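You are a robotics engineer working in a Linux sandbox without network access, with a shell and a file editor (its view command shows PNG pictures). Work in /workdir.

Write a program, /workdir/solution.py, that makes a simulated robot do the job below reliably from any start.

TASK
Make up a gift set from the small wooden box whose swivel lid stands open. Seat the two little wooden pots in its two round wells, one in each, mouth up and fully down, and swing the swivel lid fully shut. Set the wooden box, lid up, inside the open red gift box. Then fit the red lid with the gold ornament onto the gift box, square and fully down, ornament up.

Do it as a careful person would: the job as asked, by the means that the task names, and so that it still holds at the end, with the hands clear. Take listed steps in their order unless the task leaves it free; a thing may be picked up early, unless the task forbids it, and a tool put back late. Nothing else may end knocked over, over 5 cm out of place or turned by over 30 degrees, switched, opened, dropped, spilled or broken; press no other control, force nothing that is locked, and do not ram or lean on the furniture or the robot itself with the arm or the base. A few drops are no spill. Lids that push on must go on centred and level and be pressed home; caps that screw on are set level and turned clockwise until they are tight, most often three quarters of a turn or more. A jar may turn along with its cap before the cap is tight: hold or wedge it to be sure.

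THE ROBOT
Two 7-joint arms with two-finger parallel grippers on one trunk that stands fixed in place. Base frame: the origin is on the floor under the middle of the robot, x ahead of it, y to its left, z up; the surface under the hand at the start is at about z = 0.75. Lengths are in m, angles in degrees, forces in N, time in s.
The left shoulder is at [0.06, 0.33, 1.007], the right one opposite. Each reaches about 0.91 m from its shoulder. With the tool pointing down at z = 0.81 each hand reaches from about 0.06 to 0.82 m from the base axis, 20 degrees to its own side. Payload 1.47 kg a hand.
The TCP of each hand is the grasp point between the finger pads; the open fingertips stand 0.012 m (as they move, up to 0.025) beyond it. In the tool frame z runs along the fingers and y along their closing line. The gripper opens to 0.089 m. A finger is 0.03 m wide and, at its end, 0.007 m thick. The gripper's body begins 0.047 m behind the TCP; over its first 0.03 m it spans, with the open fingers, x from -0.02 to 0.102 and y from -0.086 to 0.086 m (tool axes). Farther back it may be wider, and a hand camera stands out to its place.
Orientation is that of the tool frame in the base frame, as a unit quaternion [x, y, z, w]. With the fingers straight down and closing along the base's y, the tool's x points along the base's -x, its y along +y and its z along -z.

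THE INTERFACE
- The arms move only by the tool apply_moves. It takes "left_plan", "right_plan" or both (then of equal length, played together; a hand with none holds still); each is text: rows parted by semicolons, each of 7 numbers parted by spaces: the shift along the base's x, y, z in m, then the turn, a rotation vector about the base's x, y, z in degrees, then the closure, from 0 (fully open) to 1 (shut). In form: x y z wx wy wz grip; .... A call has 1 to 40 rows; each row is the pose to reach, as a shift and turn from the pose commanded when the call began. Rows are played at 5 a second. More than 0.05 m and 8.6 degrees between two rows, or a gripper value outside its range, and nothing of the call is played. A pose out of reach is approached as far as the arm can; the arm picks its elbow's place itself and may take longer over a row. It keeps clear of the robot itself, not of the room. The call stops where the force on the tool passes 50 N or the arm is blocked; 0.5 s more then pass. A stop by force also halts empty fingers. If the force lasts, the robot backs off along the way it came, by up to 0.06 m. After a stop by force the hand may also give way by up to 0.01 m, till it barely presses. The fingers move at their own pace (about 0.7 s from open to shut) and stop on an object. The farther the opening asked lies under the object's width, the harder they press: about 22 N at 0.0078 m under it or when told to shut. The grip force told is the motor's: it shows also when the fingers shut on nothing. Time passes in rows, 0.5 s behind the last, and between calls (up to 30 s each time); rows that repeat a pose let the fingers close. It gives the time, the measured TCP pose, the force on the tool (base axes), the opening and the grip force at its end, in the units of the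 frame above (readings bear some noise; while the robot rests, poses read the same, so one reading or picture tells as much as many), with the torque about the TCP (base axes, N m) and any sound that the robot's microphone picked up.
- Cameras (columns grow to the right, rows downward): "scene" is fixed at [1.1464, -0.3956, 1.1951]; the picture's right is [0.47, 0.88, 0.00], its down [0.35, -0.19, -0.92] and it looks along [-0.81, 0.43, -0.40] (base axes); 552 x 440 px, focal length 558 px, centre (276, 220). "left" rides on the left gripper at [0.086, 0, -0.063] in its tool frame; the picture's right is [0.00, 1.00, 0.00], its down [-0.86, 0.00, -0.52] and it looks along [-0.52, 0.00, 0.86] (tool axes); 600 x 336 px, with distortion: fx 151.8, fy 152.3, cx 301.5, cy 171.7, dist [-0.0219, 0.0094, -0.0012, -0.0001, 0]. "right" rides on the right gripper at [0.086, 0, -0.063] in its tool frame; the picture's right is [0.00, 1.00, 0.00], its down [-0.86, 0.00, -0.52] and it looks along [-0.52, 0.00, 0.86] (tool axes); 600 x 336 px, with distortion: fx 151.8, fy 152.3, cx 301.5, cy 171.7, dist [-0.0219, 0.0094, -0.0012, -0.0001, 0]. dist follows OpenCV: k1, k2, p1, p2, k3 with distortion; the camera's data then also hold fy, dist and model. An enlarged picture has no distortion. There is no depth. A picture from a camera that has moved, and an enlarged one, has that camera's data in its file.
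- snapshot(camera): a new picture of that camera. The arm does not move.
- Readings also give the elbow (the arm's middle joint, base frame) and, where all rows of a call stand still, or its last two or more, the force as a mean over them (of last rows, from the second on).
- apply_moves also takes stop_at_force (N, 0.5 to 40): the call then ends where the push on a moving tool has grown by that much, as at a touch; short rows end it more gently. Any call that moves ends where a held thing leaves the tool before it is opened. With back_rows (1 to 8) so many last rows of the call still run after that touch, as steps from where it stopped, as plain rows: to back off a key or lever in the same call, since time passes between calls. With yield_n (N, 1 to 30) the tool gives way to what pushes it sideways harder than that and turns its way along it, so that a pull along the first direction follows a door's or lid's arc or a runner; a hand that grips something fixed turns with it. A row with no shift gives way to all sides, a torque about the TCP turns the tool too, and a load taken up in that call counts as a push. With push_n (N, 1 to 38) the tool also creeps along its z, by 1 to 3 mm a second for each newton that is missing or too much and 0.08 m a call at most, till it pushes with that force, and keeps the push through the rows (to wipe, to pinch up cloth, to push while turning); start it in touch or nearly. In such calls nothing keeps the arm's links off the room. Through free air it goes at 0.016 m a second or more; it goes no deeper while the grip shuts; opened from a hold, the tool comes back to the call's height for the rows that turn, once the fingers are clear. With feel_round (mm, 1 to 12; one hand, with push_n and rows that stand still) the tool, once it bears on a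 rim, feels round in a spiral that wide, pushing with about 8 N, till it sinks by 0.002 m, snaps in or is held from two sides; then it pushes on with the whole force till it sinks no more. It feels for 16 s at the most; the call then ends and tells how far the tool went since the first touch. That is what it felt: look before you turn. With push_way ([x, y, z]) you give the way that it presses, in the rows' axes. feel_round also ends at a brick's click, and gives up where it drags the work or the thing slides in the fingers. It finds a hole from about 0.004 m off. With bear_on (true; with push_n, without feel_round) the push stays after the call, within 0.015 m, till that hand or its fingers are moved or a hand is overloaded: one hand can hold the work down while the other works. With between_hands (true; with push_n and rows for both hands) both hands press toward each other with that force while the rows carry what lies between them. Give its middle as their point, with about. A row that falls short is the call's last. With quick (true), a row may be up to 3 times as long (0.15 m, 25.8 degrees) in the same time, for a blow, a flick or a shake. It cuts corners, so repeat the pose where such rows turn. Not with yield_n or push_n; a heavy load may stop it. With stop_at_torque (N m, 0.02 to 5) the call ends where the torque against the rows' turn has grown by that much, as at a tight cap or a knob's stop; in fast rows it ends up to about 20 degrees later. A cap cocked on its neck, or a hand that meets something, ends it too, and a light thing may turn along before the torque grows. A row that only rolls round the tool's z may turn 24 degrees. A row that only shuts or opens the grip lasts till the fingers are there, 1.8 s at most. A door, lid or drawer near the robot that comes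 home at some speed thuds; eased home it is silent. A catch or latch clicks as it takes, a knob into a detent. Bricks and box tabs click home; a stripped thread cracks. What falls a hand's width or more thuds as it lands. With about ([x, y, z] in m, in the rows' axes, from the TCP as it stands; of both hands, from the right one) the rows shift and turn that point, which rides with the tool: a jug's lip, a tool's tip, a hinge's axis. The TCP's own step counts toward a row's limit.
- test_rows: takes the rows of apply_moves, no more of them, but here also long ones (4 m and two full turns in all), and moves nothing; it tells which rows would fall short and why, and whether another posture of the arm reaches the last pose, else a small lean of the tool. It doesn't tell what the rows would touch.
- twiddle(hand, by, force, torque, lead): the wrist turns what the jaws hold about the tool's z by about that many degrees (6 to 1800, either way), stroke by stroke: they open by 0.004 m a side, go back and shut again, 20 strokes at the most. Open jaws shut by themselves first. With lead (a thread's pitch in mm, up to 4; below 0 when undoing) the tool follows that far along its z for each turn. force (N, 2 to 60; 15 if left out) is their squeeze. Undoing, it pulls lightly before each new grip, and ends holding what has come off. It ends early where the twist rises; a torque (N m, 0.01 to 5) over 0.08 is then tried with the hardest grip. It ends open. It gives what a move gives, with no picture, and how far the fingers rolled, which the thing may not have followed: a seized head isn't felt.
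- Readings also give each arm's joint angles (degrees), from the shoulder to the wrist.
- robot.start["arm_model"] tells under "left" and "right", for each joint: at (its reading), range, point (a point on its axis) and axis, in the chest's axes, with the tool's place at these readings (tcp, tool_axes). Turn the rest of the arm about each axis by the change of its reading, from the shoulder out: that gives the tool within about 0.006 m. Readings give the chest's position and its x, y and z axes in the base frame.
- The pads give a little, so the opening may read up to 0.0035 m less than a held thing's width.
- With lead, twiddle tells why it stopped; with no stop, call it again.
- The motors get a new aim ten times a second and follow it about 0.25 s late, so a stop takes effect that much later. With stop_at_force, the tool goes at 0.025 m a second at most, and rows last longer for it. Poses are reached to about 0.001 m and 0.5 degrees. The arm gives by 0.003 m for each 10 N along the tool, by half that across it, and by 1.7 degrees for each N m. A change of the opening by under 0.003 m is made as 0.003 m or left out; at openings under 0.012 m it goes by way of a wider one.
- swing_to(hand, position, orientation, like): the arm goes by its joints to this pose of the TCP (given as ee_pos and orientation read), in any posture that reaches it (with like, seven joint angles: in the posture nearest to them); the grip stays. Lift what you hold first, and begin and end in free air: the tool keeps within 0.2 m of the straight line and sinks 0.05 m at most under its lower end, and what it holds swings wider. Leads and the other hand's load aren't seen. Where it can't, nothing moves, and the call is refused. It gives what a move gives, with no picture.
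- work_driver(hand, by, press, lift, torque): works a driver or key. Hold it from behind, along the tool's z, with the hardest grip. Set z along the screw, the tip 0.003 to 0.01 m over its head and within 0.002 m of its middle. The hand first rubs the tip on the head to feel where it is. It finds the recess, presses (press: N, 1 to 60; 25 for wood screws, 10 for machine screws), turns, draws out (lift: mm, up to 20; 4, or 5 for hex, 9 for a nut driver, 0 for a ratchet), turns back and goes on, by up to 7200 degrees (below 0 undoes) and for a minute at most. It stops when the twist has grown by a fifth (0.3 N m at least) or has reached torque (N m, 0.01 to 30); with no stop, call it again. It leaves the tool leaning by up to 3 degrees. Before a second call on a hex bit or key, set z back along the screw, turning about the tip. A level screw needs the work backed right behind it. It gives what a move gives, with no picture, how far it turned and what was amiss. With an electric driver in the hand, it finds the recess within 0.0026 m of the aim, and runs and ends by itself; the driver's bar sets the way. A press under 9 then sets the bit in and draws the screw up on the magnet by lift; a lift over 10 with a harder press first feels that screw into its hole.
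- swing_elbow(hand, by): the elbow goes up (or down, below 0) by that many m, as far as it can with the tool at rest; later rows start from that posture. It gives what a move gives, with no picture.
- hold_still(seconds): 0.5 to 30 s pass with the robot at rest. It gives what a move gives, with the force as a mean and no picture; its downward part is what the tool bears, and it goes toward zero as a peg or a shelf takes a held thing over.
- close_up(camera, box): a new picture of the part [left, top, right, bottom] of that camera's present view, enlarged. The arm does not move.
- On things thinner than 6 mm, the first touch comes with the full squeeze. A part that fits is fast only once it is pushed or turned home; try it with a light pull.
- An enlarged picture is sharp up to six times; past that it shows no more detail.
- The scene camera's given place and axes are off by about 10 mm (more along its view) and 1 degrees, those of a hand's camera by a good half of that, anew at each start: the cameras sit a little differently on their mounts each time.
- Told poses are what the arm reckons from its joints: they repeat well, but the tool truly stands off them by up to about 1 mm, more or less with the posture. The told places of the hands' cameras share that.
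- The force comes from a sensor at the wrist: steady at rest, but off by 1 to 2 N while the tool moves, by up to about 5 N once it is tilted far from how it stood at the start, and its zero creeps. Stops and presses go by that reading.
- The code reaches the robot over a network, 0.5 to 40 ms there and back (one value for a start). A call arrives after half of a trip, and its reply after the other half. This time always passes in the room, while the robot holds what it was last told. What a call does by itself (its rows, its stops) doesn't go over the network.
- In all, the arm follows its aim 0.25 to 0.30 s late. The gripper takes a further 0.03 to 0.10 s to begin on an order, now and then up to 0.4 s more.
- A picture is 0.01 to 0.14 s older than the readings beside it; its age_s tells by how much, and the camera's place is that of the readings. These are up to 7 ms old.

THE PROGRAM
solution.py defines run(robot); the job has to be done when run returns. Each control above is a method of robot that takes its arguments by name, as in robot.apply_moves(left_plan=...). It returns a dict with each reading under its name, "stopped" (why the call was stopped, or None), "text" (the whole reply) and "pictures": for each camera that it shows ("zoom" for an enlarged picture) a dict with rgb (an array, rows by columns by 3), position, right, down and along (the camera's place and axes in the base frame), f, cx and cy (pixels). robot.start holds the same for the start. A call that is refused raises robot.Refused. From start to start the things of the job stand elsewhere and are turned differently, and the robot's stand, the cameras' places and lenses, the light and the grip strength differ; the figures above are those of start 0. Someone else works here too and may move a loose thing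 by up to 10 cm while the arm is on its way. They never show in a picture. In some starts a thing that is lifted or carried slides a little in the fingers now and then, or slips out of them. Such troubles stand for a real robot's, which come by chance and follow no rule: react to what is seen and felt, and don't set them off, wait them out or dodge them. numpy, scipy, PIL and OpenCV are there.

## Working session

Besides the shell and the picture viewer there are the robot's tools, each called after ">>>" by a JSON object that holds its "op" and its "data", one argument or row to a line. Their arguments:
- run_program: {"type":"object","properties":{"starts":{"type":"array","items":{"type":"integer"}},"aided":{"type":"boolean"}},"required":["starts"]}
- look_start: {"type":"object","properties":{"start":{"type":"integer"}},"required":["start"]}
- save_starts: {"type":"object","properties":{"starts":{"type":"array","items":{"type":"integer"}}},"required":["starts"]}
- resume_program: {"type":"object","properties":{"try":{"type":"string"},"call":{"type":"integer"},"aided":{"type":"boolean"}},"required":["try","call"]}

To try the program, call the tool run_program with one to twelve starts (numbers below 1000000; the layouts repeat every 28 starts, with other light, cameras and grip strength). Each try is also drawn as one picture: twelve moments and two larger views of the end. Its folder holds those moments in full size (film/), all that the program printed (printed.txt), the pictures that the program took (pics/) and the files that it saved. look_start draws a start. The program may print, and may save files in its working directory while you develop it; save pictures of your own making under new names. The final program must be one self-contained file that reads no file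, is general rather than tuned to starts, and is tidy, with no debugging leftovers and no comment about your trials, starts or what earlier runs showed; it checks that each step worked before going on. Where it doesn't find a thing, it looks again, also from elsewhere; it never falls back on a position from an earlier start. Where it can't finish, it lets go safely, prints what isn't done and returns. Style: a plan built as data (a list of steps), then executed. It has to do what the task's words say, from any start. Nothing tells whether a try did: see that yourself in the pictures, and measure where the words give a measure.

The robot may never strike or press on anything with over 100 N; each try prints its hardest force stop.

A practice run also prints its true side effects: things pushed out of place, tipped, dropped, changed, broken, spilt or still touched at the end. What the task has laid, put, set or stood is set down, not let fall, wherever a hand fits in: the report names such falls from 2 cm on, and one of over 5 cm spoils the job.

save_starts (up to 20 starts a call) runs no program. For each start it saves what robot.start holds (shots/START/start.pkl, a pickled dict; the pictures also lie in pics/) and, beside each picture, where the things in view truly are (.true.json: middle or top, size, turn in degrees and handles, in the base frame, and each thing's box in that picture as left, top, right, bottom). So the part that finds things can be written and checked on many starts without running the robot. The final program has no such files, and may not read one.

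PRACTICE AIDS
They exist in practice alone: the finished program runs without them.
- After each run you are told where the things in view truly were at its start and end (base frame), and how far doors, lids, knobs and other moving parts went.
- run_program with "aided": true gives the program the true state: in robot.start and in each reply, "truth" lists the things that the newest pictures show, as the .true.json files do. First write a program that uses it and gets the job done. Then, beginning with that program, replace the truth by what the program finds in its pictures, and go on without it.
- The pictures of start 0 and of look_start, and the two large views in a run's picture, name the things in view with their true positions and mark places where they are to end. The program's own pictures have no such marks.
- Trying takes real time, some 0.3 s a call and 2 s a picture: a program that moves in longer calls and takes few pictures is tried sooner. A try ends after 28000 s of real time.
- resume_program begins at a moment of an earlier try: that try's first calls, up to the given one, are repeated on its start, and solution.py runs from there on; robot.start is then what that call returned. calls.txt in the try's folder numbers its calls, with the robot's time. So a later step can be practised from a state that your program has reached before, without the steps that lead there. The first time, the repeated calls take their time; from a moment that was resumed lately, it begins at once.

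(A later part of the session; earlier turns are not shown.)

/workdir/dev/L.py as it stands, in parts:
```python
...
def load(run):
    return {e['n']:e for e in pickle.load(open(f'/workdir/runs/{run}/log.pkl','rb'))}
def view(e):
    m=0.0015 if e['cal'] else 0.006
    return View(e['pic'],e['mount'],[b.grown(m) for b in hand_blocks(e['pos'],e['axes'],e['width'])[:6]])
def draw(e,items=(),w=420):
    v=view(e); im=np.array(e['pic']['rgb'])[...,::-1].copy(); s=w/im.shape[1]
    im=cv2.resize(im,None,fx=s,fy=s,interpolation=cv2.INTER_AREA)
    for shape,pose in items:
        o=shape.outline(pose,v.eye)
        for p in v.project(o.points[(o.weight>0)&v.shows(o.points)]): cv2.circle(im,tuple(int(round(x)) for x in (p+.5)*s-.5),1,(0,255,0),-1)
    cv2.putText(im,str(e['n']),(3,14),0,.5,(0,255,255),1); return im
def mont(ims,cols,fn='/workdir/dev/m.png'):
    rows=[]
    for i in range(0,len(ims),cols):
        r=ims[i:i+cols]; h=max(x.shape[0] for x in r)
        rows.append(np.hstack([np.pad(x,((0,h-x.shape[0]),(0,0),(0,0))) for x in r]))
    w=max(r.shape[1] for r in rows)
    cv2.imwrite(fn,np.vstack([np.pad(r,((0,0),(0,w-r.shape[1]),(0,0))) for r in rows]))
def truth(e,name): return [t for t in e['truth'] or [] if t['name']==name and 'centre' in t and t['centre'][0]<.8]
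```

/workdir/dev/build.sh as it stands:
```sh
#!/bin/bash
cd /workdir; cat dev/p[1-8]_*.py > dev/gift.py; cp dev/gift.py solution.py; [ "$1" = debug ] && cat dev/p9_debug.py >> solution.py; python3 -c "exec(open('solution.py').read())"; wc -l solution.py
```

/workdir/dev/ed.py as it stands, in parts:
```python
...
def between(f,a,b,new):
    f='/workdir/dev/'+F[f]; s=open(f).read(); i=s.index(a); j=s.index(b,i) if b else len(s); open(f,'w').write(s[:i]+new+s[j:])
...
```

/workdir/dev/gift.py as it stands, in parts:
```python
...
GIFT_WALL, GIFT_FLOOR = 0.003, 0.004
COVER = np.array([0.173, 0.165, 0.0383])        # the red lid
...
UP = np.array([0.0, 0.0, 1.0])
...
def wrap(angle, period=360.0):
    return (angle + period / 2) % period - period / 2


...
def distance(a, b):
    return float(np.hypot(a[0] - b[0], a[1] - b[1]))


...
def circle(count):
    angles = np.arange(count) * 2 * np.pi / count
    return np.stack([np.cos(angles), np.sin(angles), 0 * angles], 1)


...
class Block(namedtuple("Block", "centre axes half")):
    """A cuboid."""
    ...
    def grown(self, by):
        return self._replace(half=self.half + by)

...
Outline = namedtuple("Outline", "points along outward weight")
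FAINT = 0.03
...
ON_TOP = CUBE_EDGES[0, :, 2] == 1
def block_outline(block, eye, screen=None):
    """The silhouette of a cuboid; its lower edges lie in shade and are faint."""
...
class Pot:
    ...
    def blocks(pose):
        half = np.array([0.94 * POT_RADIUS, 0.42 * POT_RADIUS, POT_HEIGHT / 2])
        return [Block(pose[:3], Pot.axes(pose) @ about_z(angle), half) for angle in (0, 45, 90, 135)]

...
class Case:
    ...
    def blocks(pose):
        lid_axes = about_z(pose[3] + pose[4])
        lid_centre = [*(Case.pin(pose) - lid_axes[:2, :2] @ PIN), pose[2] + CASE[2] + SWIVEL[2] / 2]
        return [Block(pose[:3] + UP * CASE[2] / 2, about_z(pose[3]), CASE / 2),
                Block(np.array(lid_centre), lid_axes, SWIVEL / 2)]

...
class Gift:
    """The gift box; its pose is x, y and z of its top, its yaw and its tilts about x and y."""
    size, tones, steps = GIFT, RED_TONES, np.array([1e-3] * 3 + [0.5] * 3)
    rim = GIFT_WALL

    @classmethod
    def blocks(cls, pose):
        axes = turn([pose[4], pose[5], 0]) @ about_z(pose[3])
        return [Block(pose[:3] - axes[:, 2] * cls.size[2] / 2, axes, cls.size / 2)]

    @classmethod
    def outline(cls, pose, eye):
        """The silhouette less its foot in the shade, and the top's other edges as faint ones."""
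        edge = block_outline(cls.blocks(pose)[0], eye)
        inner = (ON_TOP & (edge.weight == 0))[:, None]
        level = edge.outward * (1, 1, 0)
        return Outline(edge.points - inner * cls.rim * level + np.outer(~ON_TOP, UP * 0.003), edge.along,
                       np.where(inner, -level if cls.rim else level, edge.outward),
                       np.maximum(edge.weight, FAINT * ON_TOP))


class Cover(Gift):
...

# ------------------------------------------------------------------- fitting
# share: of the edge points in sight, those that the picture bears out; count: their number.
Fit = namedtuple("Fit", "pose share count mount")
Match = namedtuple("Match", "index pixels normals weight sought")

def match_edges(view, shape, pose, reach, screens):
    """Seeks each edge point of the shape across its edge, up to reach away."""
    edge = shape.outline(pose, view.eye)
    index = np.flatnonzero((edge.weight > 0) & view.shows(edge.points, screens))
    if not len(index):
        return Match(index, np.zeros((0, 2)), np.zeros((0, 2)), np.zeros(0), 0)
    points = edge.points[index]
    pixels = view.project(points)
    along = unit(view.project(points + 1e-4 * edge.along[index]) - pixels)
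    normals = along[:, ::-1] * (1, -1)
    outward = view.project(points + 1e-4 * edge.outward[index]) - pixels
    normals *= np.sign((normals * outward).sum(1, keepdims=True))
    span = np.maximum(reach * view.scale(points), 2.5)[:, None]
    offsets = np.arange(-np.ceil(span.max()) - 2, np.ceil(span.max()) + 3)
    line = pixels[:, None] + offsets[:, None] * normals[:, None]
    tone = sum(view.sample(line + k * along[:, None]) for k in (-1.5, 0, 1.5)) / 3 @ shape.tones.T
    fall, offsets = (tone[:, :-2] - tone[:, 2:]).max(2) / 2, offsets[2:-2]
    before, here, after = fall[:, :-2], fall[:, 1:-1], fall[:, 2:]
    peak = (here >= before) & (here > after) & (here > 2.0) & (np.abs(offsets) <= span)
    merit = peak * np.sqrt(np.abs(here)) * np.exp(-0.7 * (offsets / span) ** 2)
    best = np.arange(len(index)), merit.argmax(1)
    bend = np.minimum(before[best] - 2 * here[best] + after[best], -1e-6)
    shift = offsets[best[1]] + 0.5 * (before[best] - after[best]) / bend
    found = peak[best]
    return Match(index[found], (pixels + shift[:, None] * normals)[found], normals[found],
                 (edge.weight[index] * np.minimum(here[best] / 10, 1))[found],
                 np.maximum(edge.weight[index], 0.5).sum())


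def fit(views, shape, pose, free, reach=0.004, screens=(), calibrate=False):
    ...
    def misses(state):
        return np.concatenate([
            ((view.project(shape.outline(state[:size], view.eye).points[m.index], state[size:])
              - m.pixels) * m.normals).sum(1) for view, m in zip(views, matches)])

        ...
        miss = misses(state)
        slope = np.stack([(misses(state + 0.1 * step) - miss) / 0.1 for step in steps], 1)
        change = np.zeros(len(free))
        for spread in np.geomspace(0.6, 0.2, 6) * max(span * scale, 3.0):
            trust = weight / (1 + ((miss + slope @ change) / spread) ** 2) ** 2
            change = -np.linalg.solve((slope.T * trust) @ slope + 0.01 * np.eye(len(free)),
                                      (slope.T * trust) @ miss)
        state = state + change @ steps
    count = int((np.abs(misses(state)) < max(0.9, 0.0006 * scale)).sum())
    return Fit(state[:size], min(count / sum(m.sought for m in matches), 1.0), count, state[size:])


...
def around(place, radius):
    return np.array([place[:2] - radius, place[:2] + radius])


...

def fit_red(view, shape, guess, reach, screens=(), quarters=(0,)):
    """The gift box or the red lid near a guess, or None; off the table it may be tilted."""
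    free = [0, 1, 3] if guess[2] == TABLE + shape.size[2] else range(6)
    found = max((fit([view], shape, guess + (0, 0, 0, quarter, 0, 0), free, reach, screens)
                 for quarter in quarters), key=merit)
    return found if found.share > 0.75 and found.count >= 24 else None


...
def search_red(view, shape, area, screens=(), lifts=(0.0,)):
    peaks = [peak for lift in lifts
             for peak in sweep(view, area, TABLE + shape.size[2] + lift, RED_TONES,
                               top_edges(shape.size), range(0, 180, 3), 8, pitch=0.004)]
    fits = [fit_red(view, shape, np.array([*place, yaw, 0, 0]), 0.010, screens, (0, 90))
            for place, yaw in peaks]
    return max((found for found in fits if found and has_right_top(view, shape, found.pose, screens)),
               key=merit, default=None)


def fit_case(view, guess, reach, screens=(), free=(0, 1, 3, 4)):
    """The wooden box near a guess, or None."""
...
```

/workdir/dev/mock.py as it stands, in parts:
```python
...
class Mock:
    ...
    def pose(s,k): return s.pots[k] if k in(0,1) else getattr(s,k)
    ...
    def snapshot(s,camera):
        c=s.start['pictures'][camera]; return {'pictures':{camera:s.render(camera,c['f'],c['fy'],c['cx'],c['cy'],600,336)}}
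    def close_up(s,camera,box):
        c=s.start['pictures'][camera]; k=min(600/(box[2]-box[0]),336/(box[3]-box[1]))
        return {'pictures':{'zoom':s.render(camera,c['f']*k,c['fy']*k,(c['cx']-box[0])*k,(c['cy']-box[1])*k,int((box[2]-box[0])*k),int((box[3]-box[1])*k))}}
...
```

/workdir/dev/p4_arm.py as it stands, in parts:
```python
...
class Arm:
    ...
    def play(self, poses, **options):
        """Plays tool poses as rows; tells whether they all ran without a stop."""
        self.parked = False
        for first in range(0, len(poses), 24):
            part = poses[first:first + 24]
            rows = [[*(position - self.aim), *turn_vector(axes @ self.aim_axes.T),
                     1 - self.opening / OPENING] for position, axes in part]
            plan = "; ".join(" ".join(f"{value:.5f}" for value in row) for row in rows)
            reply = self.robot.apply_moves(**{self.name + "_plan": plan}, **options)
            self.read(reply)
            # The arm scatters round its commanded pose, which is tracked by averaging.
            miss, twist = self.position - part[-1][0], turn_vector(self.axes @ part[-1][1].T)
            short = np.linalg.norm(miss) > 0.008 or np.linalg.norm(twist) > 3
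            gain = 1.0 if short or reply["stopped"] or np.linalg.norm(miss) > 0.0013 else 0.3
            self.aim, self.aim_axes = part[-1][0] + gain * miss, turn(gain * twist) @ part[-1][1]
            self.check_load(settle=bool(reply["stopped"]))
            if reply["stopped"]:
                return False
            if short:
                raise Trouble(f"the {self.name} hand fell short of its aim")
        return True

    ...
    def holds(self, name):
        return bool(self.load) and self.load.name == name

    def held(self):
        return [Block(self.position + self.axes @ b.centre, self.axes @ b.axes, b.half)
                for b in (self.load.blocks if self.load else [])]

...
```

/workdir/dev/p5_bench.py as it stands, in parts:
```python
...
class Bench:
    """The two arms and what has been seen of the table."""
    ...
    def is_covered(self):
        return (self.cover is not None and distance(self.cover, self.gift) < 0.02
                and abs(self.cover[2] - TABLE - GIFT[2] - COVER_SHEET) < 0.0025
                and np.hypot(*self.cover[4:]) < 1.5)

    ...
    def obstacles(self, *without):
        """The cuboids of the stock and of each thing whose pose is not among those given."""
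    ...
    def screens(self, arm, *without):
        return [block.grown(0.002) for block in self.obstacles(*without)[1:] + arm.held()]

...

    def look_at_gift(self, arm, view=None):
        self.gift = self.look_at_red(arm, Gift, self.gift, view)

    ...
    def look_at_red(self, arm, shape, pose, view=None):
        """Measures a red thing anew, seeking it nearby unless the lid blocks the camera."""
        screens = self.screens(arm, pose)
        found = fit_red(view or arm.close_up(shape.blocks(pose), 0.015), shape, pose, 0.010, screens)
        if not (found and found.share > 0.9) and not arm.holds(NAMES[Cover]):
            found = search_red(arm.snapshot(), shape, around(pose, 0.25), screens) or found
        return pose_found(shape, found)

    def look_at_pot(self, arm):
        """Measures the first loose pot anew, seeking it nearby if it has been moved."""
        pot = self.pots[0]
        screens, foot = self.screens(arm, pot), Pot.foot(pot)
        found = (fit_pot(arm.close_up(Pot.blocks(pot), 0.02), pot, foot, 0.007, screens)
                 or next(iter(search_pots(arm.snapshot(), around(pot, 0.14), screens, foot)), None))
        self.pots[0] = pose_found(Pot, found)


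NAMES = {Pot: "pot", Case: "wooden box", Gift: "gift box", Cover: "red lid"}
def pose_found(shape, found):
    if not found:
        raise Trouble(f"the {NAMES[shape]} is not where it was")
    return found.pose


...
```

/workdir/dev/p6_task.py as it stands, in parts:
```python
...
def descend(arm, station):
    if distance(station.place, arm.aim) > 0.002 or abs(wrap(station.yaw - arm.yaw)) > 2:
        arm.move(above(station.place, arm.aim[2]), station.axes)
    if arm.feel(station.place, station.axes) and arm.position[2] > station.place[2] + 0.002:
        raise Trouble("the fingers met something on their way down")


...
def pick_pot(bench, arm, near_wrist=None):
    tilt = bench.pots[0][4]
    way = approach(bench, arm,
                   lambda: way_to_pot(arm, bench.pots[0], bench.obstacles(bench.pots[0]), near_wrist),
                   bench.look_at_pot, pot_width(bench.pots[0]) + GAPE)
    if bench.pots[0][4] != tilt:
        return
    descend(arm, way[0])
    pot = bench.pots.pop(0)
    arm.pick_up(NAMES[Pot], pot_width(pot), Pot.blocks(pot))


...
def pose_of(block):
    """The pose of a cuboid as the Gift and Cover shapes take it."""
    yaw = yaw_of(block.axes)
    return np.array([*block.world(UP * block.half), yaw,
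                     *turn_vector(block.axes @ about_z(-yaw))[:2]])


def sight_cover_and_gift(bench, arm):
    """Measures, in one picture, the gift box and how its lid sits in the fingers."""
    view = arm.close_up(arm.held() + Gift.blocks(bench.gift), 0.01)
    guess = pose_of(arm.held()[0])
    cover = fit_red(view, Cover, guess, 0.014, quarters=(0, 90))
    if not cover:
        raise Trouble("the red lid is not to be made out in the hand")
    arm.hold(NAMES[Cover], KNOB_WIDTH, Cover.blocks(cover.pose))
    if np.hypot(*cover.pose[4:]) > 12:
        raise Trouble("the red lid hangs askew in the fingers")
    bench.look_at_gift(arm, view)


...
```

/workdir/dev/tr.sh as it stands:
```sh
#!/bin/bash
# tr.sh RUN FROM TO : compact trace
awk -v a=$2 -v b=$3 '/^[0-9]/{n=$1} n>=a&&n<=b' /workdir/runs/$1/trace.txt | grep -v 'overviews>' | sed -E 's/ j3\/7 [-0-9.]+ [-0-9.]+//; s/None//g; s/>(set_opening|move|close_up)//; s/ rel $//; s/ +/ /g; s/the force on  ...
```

>>> {"op": "run_program", "data": {
  "starts": [4,5,6,7,8,9],
  "aided": true
}}

```text
start 4: the program ran to its end; ended at 260 s after 167 calls; force stops 0; side effects: none; picture: runs/023_start4/film.png
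truly, at the start (base frame, m): wooden pot middle [0.591, -0.366, 0.758], turned 20.0 degrees; pin end well top [0.631, -0.176, 0.752], turned -96.0 degrees; wooden pot middle [0.454, -0.099, 0.758], turned 176.0 degrees; free end well top [0.627, -0.221, 0.752], turned -96.0 degrees; swivel lid middle [0.648, -0.116, 0.78], turned to 120.0 degrees (shut 0.0, open 135.0); filled wooden box middle [0.629, -0.199, 0.763], turned -96.0 degrees; red gift box top [0.57, 0.03, 0.753], turned 90.0 degrees; red gift box lid middle [0.537, 0.375, 0.777], turned -112.0 degrees; red gift box middle [0.57, 0.03, 0.77], turned 90.0 degrees; wrapped parcel middle [0.763, 0.142, 0.801], turned 89.0 degrees; wrapped parcel middle [0.766, -0.287, 0.868], turned 93.0 degrees; wrapped parcel middle [0.76, 0.035, 0.801], turned 91.0 degrees; wrapped parcel middle [0.765, -0.288, 0.834], turned 93.0 degrees; wrapped parcel middle [0.761, 0.14, 0.767], turned 89.0 degrees; wrapped parcel middle [0.763, -0.288, 0.801], turned 92.0 degrees; wrapped parcel middle [0.76, 0.033, 0.767], turned 90.0 degrees
truly, at the end (base frame, m): pin end well top [0.57, 0.054, 0.756], turned -90.0 degrees; free end well top [0.57, 0.008, 0.756], turned -90.0 degrees; swivel lid middle [0.57, 0.031, 0.784], turned to 0.1 degrees (shut 0.0, open 135.0); filled wooden box middle [0.57, 0.031, 0.767], turned -90.0 degrees; red gift box top [0.57, 0.03, 0.753], turned 90.0 degrees; red gift box lid middle [0.57, 0.03, 0.783], turned -90.0 degrees; cut sheet of wrapping foil middle [0.48, -0.75, 0.75], its own corners [[0.574, -0.825, 0.751], [0.566, -0.665, 0.751], [0.386, -0.675, 0.75], [0.395, -0.834, 0.75]], 100% lying open
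truly, parts that move: swivel lid turns from 0 (shut) to 135 (open) degrees: 120 at the start, -0 to 120.2 on the way, 0.1 at the end; swivel lid turns from 0 (shut) to 135 (open) degrees: 120 at the start, 120 to 120 on the way, 120 at the end; swivel lid turns from 0 (shut) to 135 (open) degrees: 0 at the start, 0 to 0 on the way, 0 at the end; swivel lid turns from 0 (shut) to 135 (open) degrees: 120.1 at the start, 120.1 to 120.1 on the way, 120.1 at the end
seat a pot in the other well: the right hand fell short of its aim
The gift set is made up.
cpu 29

start 5: the program ran to its end; ended at 224 s after 148 calls; force stops 0; side effects: none; picture: runs/023_start5/film.png
truly, at the start (base frame, m): wooden pot middle [0.53, -0.279, 0.758], turned 114.0 degrees; pin end well top [0.677, -0.206, 0.752], turned -74.0 degrees; wooden pot middle [0.619, -0.366, 0.758], turned -7.0 degrees; free end well top [0.689, -0.25, 0.752], turned -74.0 degrees; swivel lid middle [0.669, -0.145, 0.78], turned to 120.0 degrees (shut 0.0, open 135.0); filled wooden box middle [0.683, -0.228, 0.763], turned -74.0 degrees; red gift box top [0.62, 0.03, 0.753], turned 90.0 degrees; red gift box lid middle [0.666, 0.224, 0.777], turned -178.0 degrees; wrapped parcel middle [0.816, -0.288, 0.868], turned 93.0 degrees; red gift box middle [0.62, 0.03, 0.77], turned 90.0 degrees; wrapped parcel middle [0.815, -0.288, 0.834], turned 93.0 degrees; wrapped parcel middle [0.813, -0.288, 0.801], turned 92.0 degrees
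truly, at the end (base frame, m): pin end well top [0.597, 0.031, 0.756], turned 0.0 degrees; free end well top [0.643, 0.031, 0.756], turned 0.0 degrees; swivel lid middle [0.62, 0.031, 0.784], turned to 0.0 degrees (shut 0.0, open 135.0); filled wooden box middle [0.62, 0.031, 0.767], turned 0.0 degrees; red gift box top [0.62, 0.03, 0.753], turned 90.0 degrees; red gift box lid middle [0.62, 0.03, 0.783], turned -90.0 degrees; cut sheet of wrapping foil middle [0.53, -0.75, 0.75], its own corners [[0.624, -0.825, 0.751], [0.616, -0.665, 0.751], [0.436, -0.675, 0.75], [0.444, -0.835, 0.75]], 100% lying open
truly, parts that move: swivel lid turns from 0 (shut) to 135 (open) degrees: 120 at the start, -0 to 122.2 on the way, 0 at the end; swivel lid turns from 0 (shut) to 135 (open) degrees: 120 at the start, 120 to 120 on the way, 120 at the end; swivel lid turns from 0 (shut) to 135 (open) degrees: 0 at the start, 0 to 0 on the way, 0 at the end; swivel lid turns from 0 (shut) to 135 (open) degrees: 120.1 at the start, 120.1 to 120.1 on the way, 120.1 at the end
The gift set is made up.
cpu 21

start 6: the program ran to its end; ended at 194 s after 130 calls; force stops 0; side effects: none; picture: runs/023_start6/film.png
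truly, at the start (base frame, m): wooden pot middle [0.538, -0.164, 0.758], turned 0.0 degrees; pin end well top [0.673, -0.187, 0.752], turned 133.0 degrees; wooden pot middle [0.611, -0.322, 0.758], turned 13.0 degrees; free end well top [0.642, -0.153, 0.752], turned 133.0 degrees; swivel lid middle [0.707, -0.238, 0.78], turned to 120.0 degrees (shut 0.0, open 135.0); filled wooden box middle [0.657, -0.17, 0.763], turned 133.0 degrees; red gift box top [0.67, 0.08, 0.753], turned 90.0 degrees; red gift box lid middle [0.56, 0.307, 0.777], turned 161.0 degrees; red gift box middle [0.67, 0.08, 0.77], turned 90.0 degrees; wrapped parcel middle [0.866, -0.237, 0.868], turned 93.0 degrees; wrapped parcel middle [0.865, -0.238, 0.834], turned 93.0 degrees; wrapped parcel middle [0.86, 0.085, 0.801], turned 91.0 degrees; wrapped parcel middle [0.856, -0.031, 0.834], turned 92.0 degrees
truly, at the end (base frame, m): pin end well top [0.673, 0.073, 0.756], turned -180.0 degrees; free end well top [0.627, 0.073, 0.756], turned -180.0 degrees; swivel lid middle [0.65, 0.073, 0.784], turned to 0.0 degrees (shut 0.0, open 135.0); filled wooden box middle [0.65, 0.073, 0.767], turned -180.0 degrees; red gift box top [0.67, 0.08, 0.753], turned 90.0 degrees; red gift box lid middle [0.67, 0.08, 0.783], turned 90.0 degrees; cut sheet of wrapping foil middle [0.58, -0.7, 0.75], its own corners [[0.674, -0.775, 0.751], [0.666, -0.615, 0.751], [0.486, -0.625, 0.75], [0.495, -0.784, 0.75]], 100% lying open
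truly, parts that move: swivel lid turns from 0 (shut) to 135 (open) degrees: 120 at the start, -0 to 120 on the way, 0 at the end
The gift set is made up.
cpu 19

start 7: the program ran to its end; ended at 338 s after 207 calls; force stops 0; side effects: none; picture: runs/023_start7/film.png
truly, at the start (base frame, m): wooden pot middle [0.554, -0.436, 0.758], turned -146.0 degrees; pin end well top [0.446, -0.324, 0.752], turned -1.0 degrees; wooden pot middle [0.495, -0.159, 0.758], turned -78.0 degrees; free end well top [0.492, -0.324, 0.752], turned -1.0 degrees; swivel lid middle [0.385, -0.313, 0.78], turned to 120.0 degrees (shut 0.0, open 135.0); filled wooden box middle [0.469, -0.324, 0.763], turned -1.0 degrees; red gift box top [0.62, 0.03, 0.753], turned 90.0 degrees; red gift box lid middle [0.52, 0.291, 0.777], turned 180.0 degrees; red gift box middle [0.62, 0.03, 0.77], turned 90.0 degrees; wrapped parcel middle [0.816, -0.288, 0.868], turned 93.0 degrees; wrapped parcel middle [0.815, -0.288, 0.834], turned 93.0 degrees; wrapped parcel middle [0.813, -0.288, 0.801], turned 92.0 degrees
truly, at the end (base frame, m): pin end well top [0.599, 0.032, 0.756], turned 0.0 degrees; free end well top [0.644, 0.032, 0.756], turned 0.0 degrees; red gift box top [0.62, 0.031, 0.753], turned 90.0 degrees; red gift box lid middle [0.62, 0.031, 0.783], turned 90.0 degrees; cut sheet of wrapping foil middle [0.53, -0.75, 0.75], its own corners [[0.624, -0.825, 0.751], [0.616, -0.665, 0.751], [0.436, -0.675, 0.75], [0.444, -0.835, 0.75]], 100% lying open
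truly, parts that move: swivel lid turns from 0 (shut) to 135 (open) degrees: 120 at the start, -0 to 120.1 on the way, 0 at the end; swivel lid turns from 0 (shut) to 135 (open) degrees: 120 at the start, 120 to 120 on the way, 120 at the end; swivel lid turns from 0 (shut) to 135 (open) degrees: 0 at the start, 0 to 0 on the way, 0 at the end
fit the red lid on the gift box: the fingers met something on their way down
fit the red lid on the gift box: the red lid slipped out of the fingers
fit the red lid on the gift box: the fingers met something on their way down
The gift set is made up.
cpu 37

start 8: the program ran to its end; ended at 207 s after 132 calls; force stops 0; side effects: none; picture: runs/023_start8/film.png
truly, at the start (base frame, m): wooden pot middle [0.486, -0.28, 0.758], turned -52.0 degrees; pin end well top [0.6, -0.356, 0.752], turned 48.0 degrees; wooden pot middle [0.577, -0.087, 0.758], turned 0.0 degrees; free end well top [0.63, -0.322, 0.752], turned 48.0 degrees; swivel lid middle [0.552, -0.395, 0.78], turned to 120.0 degrees (shut 0.0, open 135.0); filled wooden box middle [0.615, -0.339, 0.763], turned 48.0 degrees; red gift box top [0.62, 0.03, 0.753], turned 90.0 degrees; red gift box lid middle [0.607, 0.4, 0.777], turned 5.0 degrees; red gift box middle [0.62, 0.03, 0.77], turned 90.0 degrees; wrapped parcel middle [0.816, -0.288, 0.868], turned 93.0 degrees; wrapped parcel middle [0.815, -0.288, 0.834], turned 93.0 degrees
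truly, at the end (base frame, m): pin end well top [0.62, 0.007, 0.756], turned 90.0 degrees; free end well top [0.62, 0.053, 0.756], turned 90.0 degrees; swivel lid middle [0.62, 0.03, 0.784], turned to 0.0 degrees (shut 0.0, open 135.0); filled wooden box middle [0.62, 0.03, 0.767], turned 90.0 degrees; red gift box top [0.62, 0.03, 0.753], turned 90.0 degrees; red gift box lid middle [0.62, 0.029, 0.783], turned -90.0 degrees; cut sheet of wrapping foil middle [0.53, -0.75, 0.75], its own corners [[0.624, -0.825, 0.751], [0.616, -0.665, 0.751], [0.436, -0.675, 0.75], [0.444, -0.835, 0.75]], 100% lying open
truly, parts that move: swivel lid turns from 0 (shut) to 135 (open) degrees: 120 at the start, -0 to 120 on the way, 0 at the end; swivel lid turns from 0 (shut) to 135 (open) degrees: 120 at the start, 120 to 120 on the way, 120 at the end; swivel lid turns from 0 (shut) to 135 (open) degrees: 0 at the start, 0 to 0 on the way, 0 at the end
The gift set is made up.
cpu 21

start 9: the program ran to its end; ended at 257 s after 159 calls; force stops 0; side effects: none; picture: runs/023_start9/film.png
truly, at the start (base frame, m): wooden pot middle [0.565, -0.041, 0.758], turned -22.0 degrees; pin end well top [0.692, -0.3, 0.752], turned -109.0 degrees; wooden pot middle [0.49, -0.275, 0.758], turned -10.0 degrees; free end well top [0.678, -0.343, 0.752], turned -109.0 degrees; swivel lid middle [0.721, -0.245, 0.78], turned to 120.0 degrees (shut 0.0, open 135.0); filled wooden box middle [0.685, -0.322, 0.763], turned -109.0 degrees; red gift box top [0.67, 0.08, 0.753], turned 90.0 degrees; red gift box lid middle [0.574, 0.348, 0.777], turned 175.0 degrees; cut sheet of wrapping foil middle [0.58, -0.7, 0.75], its own corners [[0.674, -0.775,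 0.751], [0.666, -0.615, 0.751], [0.486, -0.625, 0.75], [0.495, -0.784, 0.75]], 100% lying open; red gift box middle [0.67, 0.08, 0.77], turned 90.0 degrees
truly, at the end (base frame, m): pin end well top [0.654, 0.092, 0.756], turned -91.0 degrees; free end well top [0.654, 0.046, 0.756], turned -91.0 degrees; swivel lid middle [0.654, 0.069, 0.784], turned to 0.1 degrees (shut 0.0, open 135.0); filled wooden box middle [0.654, 0.069, 0.767], turned -91.0 degrees; red gift box top [0.67, 0.08, 0.753], turned 90.0 degrees; red gift box lid middle [0.671, 0.08, 0.783], turned 90.0 degrees; cut sheet of wrapping foil middle [0.58, -0.7, 0.75], its own corners [[0.674, -0.775, 0.751], [0.666, -0.615, 0.751], [0.486, -0.625, 0.75], [0.495, -0.784, 0.75]], 100% lying open
truly, parts that move: swivel lid turns from 0 (shut) to 135 (open) degrees: 120 at the start, -0 to 120.2 on the way, 0.1 at the end; swivel lid turns from 0 (shut) to 135 (open) degrees: 120 at the start, 120 to 120 on the way, 120 at the end; swivel lid turns from 0 (shut) to 135 (open) degrees: -0 at the start, -0 to -0 on the way, -0 at the end; swivel lid turns from 0 (shut) to 135 (open) degrees: 0 at the start, 0 to 0 on the way, 0 at the end
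seat a pot in the other well: the fingers did not close on the pot
The gift set is made up.
cpu 31
```

```bash
cd /workdir; for r in runs/02[23]_*; do echo -n "$r: "; grep "T wooden pot" $r/trace.txt | tail -2 | sed 's/ *T wooden pot//; s/None.*//' | tr '\n' ' '; echo " twists $(grep -c 'press_into_well \[' $r/trace.txt) lowers $(grep -c 'lower_cover>move' $r/trace.txt)"; done; grep -n -B12 -A3 "out of reach" runs/023_start4/trace.txt | cut -c1-200 | sed 's/seat_pot>//' | head -24;  dev/tr.sh 023_start7 125 190 | grep -v check_load | sed 's/fit_cover>//' | cut -c1-130 | grep -v "T wooden\|T swivel\|T filled"
```

```text
runs/022_start0:  (0.625, -0.048, 0.765) 61.0 0   (0.625, 0.0, 0.765) 26.0 0   twists 0 lowers 4
runs/022_start1:  (0.599, 0.031, 0.765) -38.0 0   (0.645, 0.029, 0.765) -142.0 0   twists 0 lowers 1
runs/022_start2:  (0.619, 0.008, 0.765) -61.0 0   (0.621, 0.056, 0.765) 9.0 0   twists 0 lowers 1
runs/022_start3:  (0.599, 0.084, 0.765) 50.0 0   (0.645, 0.082, 0.765) 105.0 0   twists 0 lowers 1
runs/023_start4:  (0.569, 0.053, 0.765) -167.0 0   (0.568, 0.009, 0.765) 58.0 0   twists 1 lowers 1
runs/023_start5:  (0.598, 0.031, 0.765) 169.0 0   (0.644, 0.029, 0.765) 37.0 0   twists 0 lowers 1
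runs/023_start6:  (0.672, 0.074, 0.765) 39.0 0   (0.625, 0.073, 0.765) 80.0 0   twists 0 lowers 1
runs/023_start7:  (0.6, 0.032, 0.765) -80.0 0   (0.645, 0.031, 0.765) -131.0 0   twists 0 lowers 3
runs/023_start8:  (0.622, 0.054, 0.765) 10.0 0   (0.62, 0.006, 0.765) -34.0 0   twists 0 lowers 1
runs/023_start9:  (0.655, 0.093, 0.765) 0.0 0   (0.654, 0.047, 0.765) -39.0 0   twists 0 lowers 1
125 194.9 release [0.6201, 0.0303, 0.8201] yaw 89.9 w 0.0251
126 196.1 release [0.6199, 0.0303, 0.8214] yaw 89.9 w 0.0391
127 197.2 rise [0.6207, 0.0305, 0.8711] yaw 89.9 w 0.0391
128 close_up look_at_cover>look_at_red
 T red gift box lid (0.62, 0.029, 0.783) 90.0 0 
 fit Cover [0.6186 0.0287 0.794 ] [-90.2 -0.2 -0.1] 0.82 89 d [-0.2 -0.3 -0. ] 
129 snapshot look_at_cover>look_at_red>snapshot
130 201.0 approach>travel [0.6196, 0.024, 0.8729] yaw -0.5 w 0.0391
131 close_up approach>look_at_cover>look_at_red
 fit Cover [0.6219 0.0212 0.7883] [179.8 0. 0. ] 0.45 46 d [ 2.8 -2.6 0. ] 
132 snapshot approach>look_at_cover>look_at_red>snapshot
133 204.5 approach>travel [0.625, 0.0323, 0.8736] yaw 89.5 w 0.0391
134 208.3 descend>feel [0.6263, 0.0323, 0.8184] yaw 89.5 w 0.0391 stopped in row 15 (left hand): FORCE
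141 226.6 approach>travel [0.6076, 0.0369, 0.8864] yaw 178.5 w 0.038
142 close_up approach>look_at_cover>look_at_red
 fit Cover [0.6154 0.0301 0.8019] [ 1.797e+02 -2.300e+00 -1.000e-01] 1.00 121 d [ 8.5 -5.2 0.3] 
143 232.0 approach>travel [0.6149, 0.0318, 0.8862] yaw 6.8 w 0.038
144 232.7 approach>travel [0.615, 0.0314, 0.8867] yaw -0.0 w 0.038
145 236.3 descend>feel [0.615, 0.0314, 0.8295] yaw -0.2 w 0.038
146 237.9 pick_up>pinch [0.6148, 0.0311, 0.8295] yaw -0.2 w 0.0224
147 239.3 pick_up [0.6153, 0.0305, 0.8669] yaw -0.2 w 0.0201
148 241.0 approach>travel [0.6175, 0.043, 0.8687] yaw 32.0 w 0.0125 stopped in row 6 (left hand): the held thing left the tool; th
 T red gift box lid (0.621, 0.043, 0.817) 115.0 0 
156 257.1 approach>travel [0.6189, 0.042, 0.9138] yaw 114.9 w 0.038
157 close_up approach>look_at_cover>look_at_red
 fit Cover [0.6201 0.0425 0.8282] [ 1.15e+02 -1.00e-01 2.00e-01] 0.99 107 d [ 1.2 0.9 -0.3] 
158 260.7 descend>feel [0.6199, 0.0429, 0.8547] yaw 115.3 w 0.038
159 261.9 pick_up>pinch [0.6202, 0.043, 0.8558] yaw 115.3 w 0.0236
160 262.6 pick_up [0.6196, 0.0432, 0.8634] yaw 115.3 w 0.0236
161 263.9 approach>travel [0.6196, 0.0632, 0.8639] yaw 90.0 w 0.0236
162 close_up approach>sight_cover_and_gift
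 T red gift box lid (0.62, 0.063, 0.825) 90.0 0 rel [ 0.2 -0.3 38.9]
 fit Cover [0.6182 0.0625 0.8364] [89.8 -0.5 -0.1] 0.99 102 d [-1.1 -0.2 0.2] 
 fit Cover [0.6182 0.0756 0.8315] [179.8 -0.5 -0.3] 0.57 54 d [-1.2 12.9 -4.8] 
 fit Gift [0.6186 0.0296 0.79 ] [89.6 0. 0. ] 1.00 35 d [-0.2 0.6 0. ] 
163 265.7 lower_cover [0.6199, 0.0307, 0.8628] yaw 89.7 w 0.0236
164 268.3 lower_cover>feel [0.6199, 0.03, 0.8512] yaw 89.7 w 0.0236
165 270.6 lower_cover>feel [0.6199, 0.0302, 0.8275] yaw 89.7 w 0.0236
166 272.8 lower_cover>feel [0.6199, 0.03, 0.8217] yaw 89.7 w 0.0236 stopped in row 8 (left hand): FORCE
168 276.0 feel [0.6198, 0.03, 0.8217] yaw 89.7 w 0.0236 stopped in row 8 (left hand): FORCE
170 277.9 release [0.6197, 0.03, 0.8214] yaw 89.7 w 0.0251
171 279.1 release [0.6197, 0.0301, 0.8213] yaw 89.7 w 0.0391
172 280.2 rise [0.6199, 0.0304, 0.8718] yaw 89.7 w 0.0391
173 close_up look_at_cover>look_at_red
 T red gift box lid (0.62, 0.03, 0.783) 90.0 0 
 fit Cover [0.6185 0.0298 0.7941] [89.5 -0.1 -0.2] 0.87 94 d [-0.1 0.2 0.1] 
174 snapshot look_at_cover>look_at_red>snapshot
175 281.5 approach>travel [0.622, 0.029, 0.873] yaw 89.7 w 0.0391
176 close_up approach>look_at_cover>look_at_red
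 fit Cover [0.622 0.0297 0.7883] [89.6 0. 0. ] 1.00 70 d [0.1 0.8 0. ] 
177 285.4 descend>feel [0.6224, 0.0297, 0.8186] yaw 89.8 w 0.0365 stopped in row 15 (left hand): FORCE
184 303.2 approach>travel [0.6076, 0.0363, 0.8861] yaw 178.3 w 0.038
185 close_up approach>look_at_cover>look_at_red
 fit Cover [0.6149 0.0307 0.8019] [ 1.794e+02 -2.200e+00 -1.000e-01] 1.00 122 d [ 8.2 -5.4 0.1] 
186 304.0 descend [0.6145, 0.0318, 0.8864] yaw 179.3 w 0.038
187 307.6 descend>feel [0.6148, 0.0314, 0.8295] yaw 179.3 w 0.038
188 309.5 pick_up>pinch [0.6148, 0.0318, 0.8298] yaw 179.3 w 0.0232
189 310.8 pick_up [0.6143, 0.0323, 0.8671] yaw 179.3 w 0.0232
190 314.0 approach>travel [0.619, 0.0635, 0.8669] yaw 89.6 w 0.0232
```

```bash
cd /workdir/dev; cat >> L.py <<'E'
np.set_printoptions(suppress=True,linewidth=170,precision=4)
def show(e,shape,p,w=600,screens=()):
    v=view(e); im=draw(e,[(shape,p)],w); s=w/e['pic']['rgb'].shape[1]
    for q in match_edges(v,shape,p,.0012,screens).pixels: cv2.circle(im,tuple(int(x) for x in (q+.5)*s),1,(255,255,0),-1)
    return im
E
cat > t8.py <<'E'
from L import *
E=load('023_start7'); p=np.array([.6186,.0287,.794,89.8,0,0])
mont([show(E[n],Cover,p) for n in(128,142)],2)
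E
python3 t8.py; cd ..; dev/tr.sh 023_start4 0 200 | grep -B5 -A3 "press_into_well \[" | sed 's/seat_pot>//' | tail -22 | cut -c1-150
```

```text
 T swivel lid (0.666, -0.137, 0.78) 120.1
84 139.9 survey_wooden_things>inspect_wells>approach>travel [0.6106, -0.199, 0.8453] yaw -126.0 w 0.062
85 close_up survey_wooden_things>inspect_wells>approach>look_at_case
 fit Case [ 0.6092 -0.1998 0.75 ] [234.4 120.1] 0.99 280 d [-0.9 0.7 0. ] 
86 141.5 survey_wooden_things>inspect_wells>press_into_well [0.6223, -0.1813, 0.8455] yaw -126.0 w 0.0
87 146.8 survey_wooden_things>inspect_wells>press_into_well>feel [0.6224, -0.1813, 0.7975] yaw -126.0 w 0.0
88 148.3 survey_wooden_things>inspect_wells>press_into_well>feel [0.6228, -0.1814, 0.7938] yaw -126.0 w 0.0 stopped in row 4 (right hand): FORCE
89 149.5 survey_wooden_things>inspect_wells>press_into_well>rise [0.6223, -0.1817, 0.8448] yaw -126.0 w 0.0
90 151.1 survey_wooden_things>inspect_wells>press_into_well [0.6226, -0.1815, 0.8451] yaw -126.0 w 0.0624
91 close_up survey_wooden_things>inspect_wells>press_into_well
 fit Case [ 0.6093 -0.1996 0.75 ] [234.2 120.2] 0.97 198 d [0.1 0.1 0. ] 
92 152.1 survey_wooden_things>inspect_wells>approach>travel [0.6085, -0.1996, 0.8453] yaw -126.0 w 0.0624
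93 close_up survey_wooden_things>inspect_wells>approach>look_at_case
 fit Case [ 0.609 -0.1997 0.75 ] [234.3 120.1] 0.99 278 d [-0.3 -0. 0. ] 
94 153.1 survey_wooden_things>inspect_wells>press_into_well [0.5952, -0.2179, 0.8448] yaw -125.9 w 0.0
95 158.5 survey_wooden_things>inspect_wells>press_into_well>feel [0.5958, -0.2176, 0.7974] yaw -125.9 w 0.0
96 160.0 survey_wooden_things>inspect_wells>press_into_well>feel [0.5963, -0.2182, 0.7937] yaw -125.9 w 0.0 stopped in row 4 (right hand): FORCE
97 161.9 survey_wooden_things>inspect_wells>press_into_well>rise [0.5958, -0.2182, 0.8448] yaw -125.9 w 0.0
98 164.1 survey_wooden_things>inspect_wells>press_into_well [0.5958, -0.2181, 0.8446] yaw -125.9 w 0.0624
99 close_up survey_wooden_things>inspect_wells>press_into_well
 T wooden pot (0.594, -0.215, 0.761) 22.0 0 
 fit Case [ 0.6093 -0.1994 0.75 ] [234.3 119.8] 0.99 199 d [0.3 0.3 0. ] 
```

View /workdir/dev/m.png

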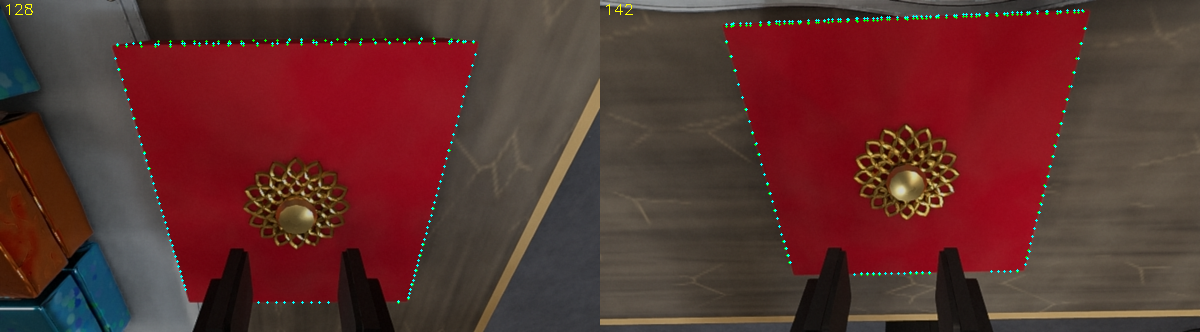

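```bash
cd /workdir; dev/tr.sh 023_start4 66 78 | sed 's/seat_pot>//' | cut -c1-170; sed -n '/^7[45] /p' runs/023_start4/calls.txt | cut -c1-300
```

```text
66 104.8 feel [0.5971, -0.2174, 0.8092] yaw -125.9 w 0.0321
67 close_up sight_pot_and_well
 T wooden pot (0.597, -0.217, 0.791) 40.0 3 rel [ 0.3 -0.3 18.2]
 fit WholePot [ 0.5929 -0.2207 0.7896] [0. 0.] 0.42 27 d [ 0.2 1.5 -1.2] 
 fit WholePot [ 0.6046 -0.2059 0.7958] [0. 0.] 0.49 34 d [6. 8.2 9. ] 
 fit Case [ 0.6091 -0.1991 0.75 ] [-125.8 120. ] 0.97 113 d [0. 0. 0.] 
68 106.8 feel [0.5964, -0.2172, 0.8014] yaw -125.9 w 0.0321 stopped in row 4 (right hand): FORCE
69 107.8 feel>check_load [0.5964, -0.2172, 0.8014] yaw -125.9 w 0.0321
70 108.7 release [0.5964, -0.2173, 0.8014] yaw -125.9 w 0.0336
71 109.9 release [0.5964, -0.2173, 0.8014] yaw -125.9 w 0.0388
72 110.6 press_into_well>rise [0.5967, -0.2173, 0.816] yaw -125.9 w 0.0388
73 111.8 press_into_well [0.5955, -0.2173, 0.8161] yaw -125.9 w 0.0
74 114.4 press_into_well>feel [0.5962, -0.2178, 0.8025] yaw -125.9 w 0.0 stopped in row 10 (right hand): FORCE
75 119.7 press_into_well [0.5964, -0.2169, 0.7936] yaw -125.5 w 0.0
74 114.4 s apply_moves
75 119.7 s apply_moves
```

```bash
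cd /workdir; python3 - <<'E'
import sys; sys.path.insert(0,'dev'); from ed import *
between(2,'''        """The silhouette less its foot''','# ------------------------------------------------------------------- fitting','''        """The silhouette less its foot in the shade, and the near rim's inner edge."""
        edge = block_outline(cls.blocks(pose)[0], eye)
        near = (ON_TOP & (edge.weight == 0))[:, None]
        inward = -edge.outward * (1, 1, 0)
        return Outline(edge.points + near * GIFT_WALL * inward + np.outer(~ON_TOP, UP * 0.003),
                       edge.along, np.where(near, inward, edge.outward),
                       np.maximum(edge.weight, FAINT * ON_TOP))


class Cover(Gift):
    """The red lid, by the edges of its top."""
    size = COVER

    @classmethod
    def outline(cls, pose, eye):
        edge = Outline(*(part[ON_TOP] for part in block_outline(cls.blocks(pose)[0], eye)))
        return edge._replace(outward=edge.outward * (1, 1, 0), weight=np.ones(ON_TOP.sum()))


''')
sub(2,'    rim = GIFT_WALL\n','')
sub(2,'''Match = namedtuple("Match", "index pixels normals weight sought")''','''Match = namedtuple("Match", "index pixels normals weight faint sought")''')
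sub(2,'''        return Match(index, np.zeros((0, 2)), np.zeros((0, 2)), np.zeros(0), 0)
''','''        return Match(index, np.zeros((0, 2)), np.zeros((0, 2)), np.zeros(0), index, np.zeros(2))
    faint = (edge.weight[index] < 1).astype(int)
''')
sub(2,'''                 np.maximum(edge.weight[index], 0.5).sum())''','''                 faint[found], np.bincount(faint, minlength=2))''')
between(2,'''    count = int((np.abs(misses''',None,'''    close = np.abs(misses(state)) < max(0.9, 0.0006 * scale)
    borne_out = np.bincount(np.concatenate([m.faint for m in matches])[close], minlength=2)
    expected = sum(m.sought for m in matches) * (1, 0.5)
    count = np.minimum(borne_out, expected).sum()
    return Fit(state[:size], count / expected.sum(), count, state[size:])


''')
sub(2,'''those that the picture bears out; count: their number.
''','''those that the picture bears out; count: their number.
# Of the faint ones, no more than half are expected and counted.
''')
between(5,'''        screens = self.screens(arm, pose)
        found = fit_red(''','    def look_at_pot','''        screens = self.screens(arm, pose)
        view = view or arm.close_up(shape.blocks(pose), 0.015)
        if arm.holds(NAMES[Cover]):
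            return pose_found(shape, fit_red(view, shape, pose, 0.010, screens, quarters=(0,)))
        return pose_found(shape, fit_red(view, shape, pose, 0.014, screens)
                          or search_red(arm.snapshot(), shape, around(pose, 0.25), screens))

''')
sub(3,'screens=(), quarters=(0,)):','screens=(), quarters=(0, 90)):')
sub(3,', 0.010, screens, (0, 90))',', 0.010, screens)')
sub(3,'found.share > 0.75 and found.count >= 24','found.share > 0.8 and found.count >= 24')
sub(6,', 0.014, quarters=(0, 90))',', 0.014)')
sub(4,'            if short:\n','            if short and "push_n" not in options:\n')
sub(6,'''    descend(arm, way[0])
    cover, bench.cover''','''    if bench.is_covered():
        return
    descend(arm, way[0])
    cover, bench.cover''')
E
dev/build.sh debug; cd dev; cat > t8.py <<'E'
from L import *
import glob,sys
for r in sorted(glob.glob(f'/workdir/runs/{sys.argv[1]}*/log.pkl')):
  r=r.split('/')[3]; E=load(r); o=[]
  for n,e in E.items():
    if e['st'][-1]!='close_up' or e['gift'] is None or not e['cal']: continue
    b=Bench.__new__(Bench); b.__dict__.update({k:e[k] for k in('gift','cover','case','front','back','pots')}); v=view(e); held=[Block(*x) for x in e['held']]
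    S=lambda p:[k.grown(.002) for k in b.obstacles(p)[1:]+held]
    def rep(tag,f,nm):
        t=truth(e,nm); o.append(tag+('-' if not f else '%d'%(100*f.share)+('' if not t or distance(f.pose,t[0]['centre'])<.004 and abs(wrap(f.pose[3]-t[0]['yaw'],180))<3 else '!')))
    if 'look_at_cover' in e['st']: rep('c',fit_red(v,Cover,b.cover,.014,S(b.cover)),'red gift box lid')
    if 'look_at_gift' in e['st']: rep('g',fit_red(v,Gift,b.gift,.014,S(b.gift)),'red gift box')
    if 'sight_cover_and_gift' in e['st']: rep('H',fit_red(v,Cover,pose_of(held[0]),.014),'red gift box lid'); rep('G',fit_red(v,Gift,b.gift,.01,S(b.gift),(0,)),'red gift box')
    if 'look_at_case' in e['st']:
        f=fit_case(v,b.case,.007,S(b.case))
        if not f or f.share<.9: rep('k',f,'filled wooden box')
  print(r,*o)
E
python3 t8.py '02[23]'
```

```text
1702 solution.py
022_start0 g100 g100 c100 c100 H98 G100 c- c100 c100 H100 G100 H100 G97 H100 G100 H100 G100 H100 G- c100 H100 G- H100 G100 H100 G100 c100
022_start1 g100 k85 g99 c100 H99 G100 c100
022_start2 g100 g100 c98 H98 G100 c98
022_start3 g86 g99 c100 H100 G100 c100
023_start4 g88 g93 c100 H100 G100 c100
023_start5 k68 k89 g- g100 c100 H100 G100 c100
023_start6 g100 g100 c100 H100 G100 c100
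023_start7 k85 g100 g88 c88 H98 G100 c100 c96 c100 c86 H98 G100 c100 c100 c100 H97 G100 H82! G100 c94
023_start8 g100 g100 c100 H100 G100 c100
023_start9 k84 g100 g100 c100 H100 G100 c100
```

```bash
cd /workdir; python3 dev/mock.py none 10 14; cat > dev/sm.sh <<'E'
#!/bin/bash
for r in /workdir/runs/$1_*; do echo -n "${r##*_}: "; grep "T wooden pot" $r/trace.txt | tail -2 | awk '{printf "%s/%s ",$6,$8}'; echo "twists $(grep 'press_into_well>twist\|level_pot' $r/trace.txt | wc -l) lowers $(grep -c 'lower_cover>move' $r/trace.txt)"; done
E
chmod +x dev/sm.sh
```

```text
none 4 clean of 4 
```

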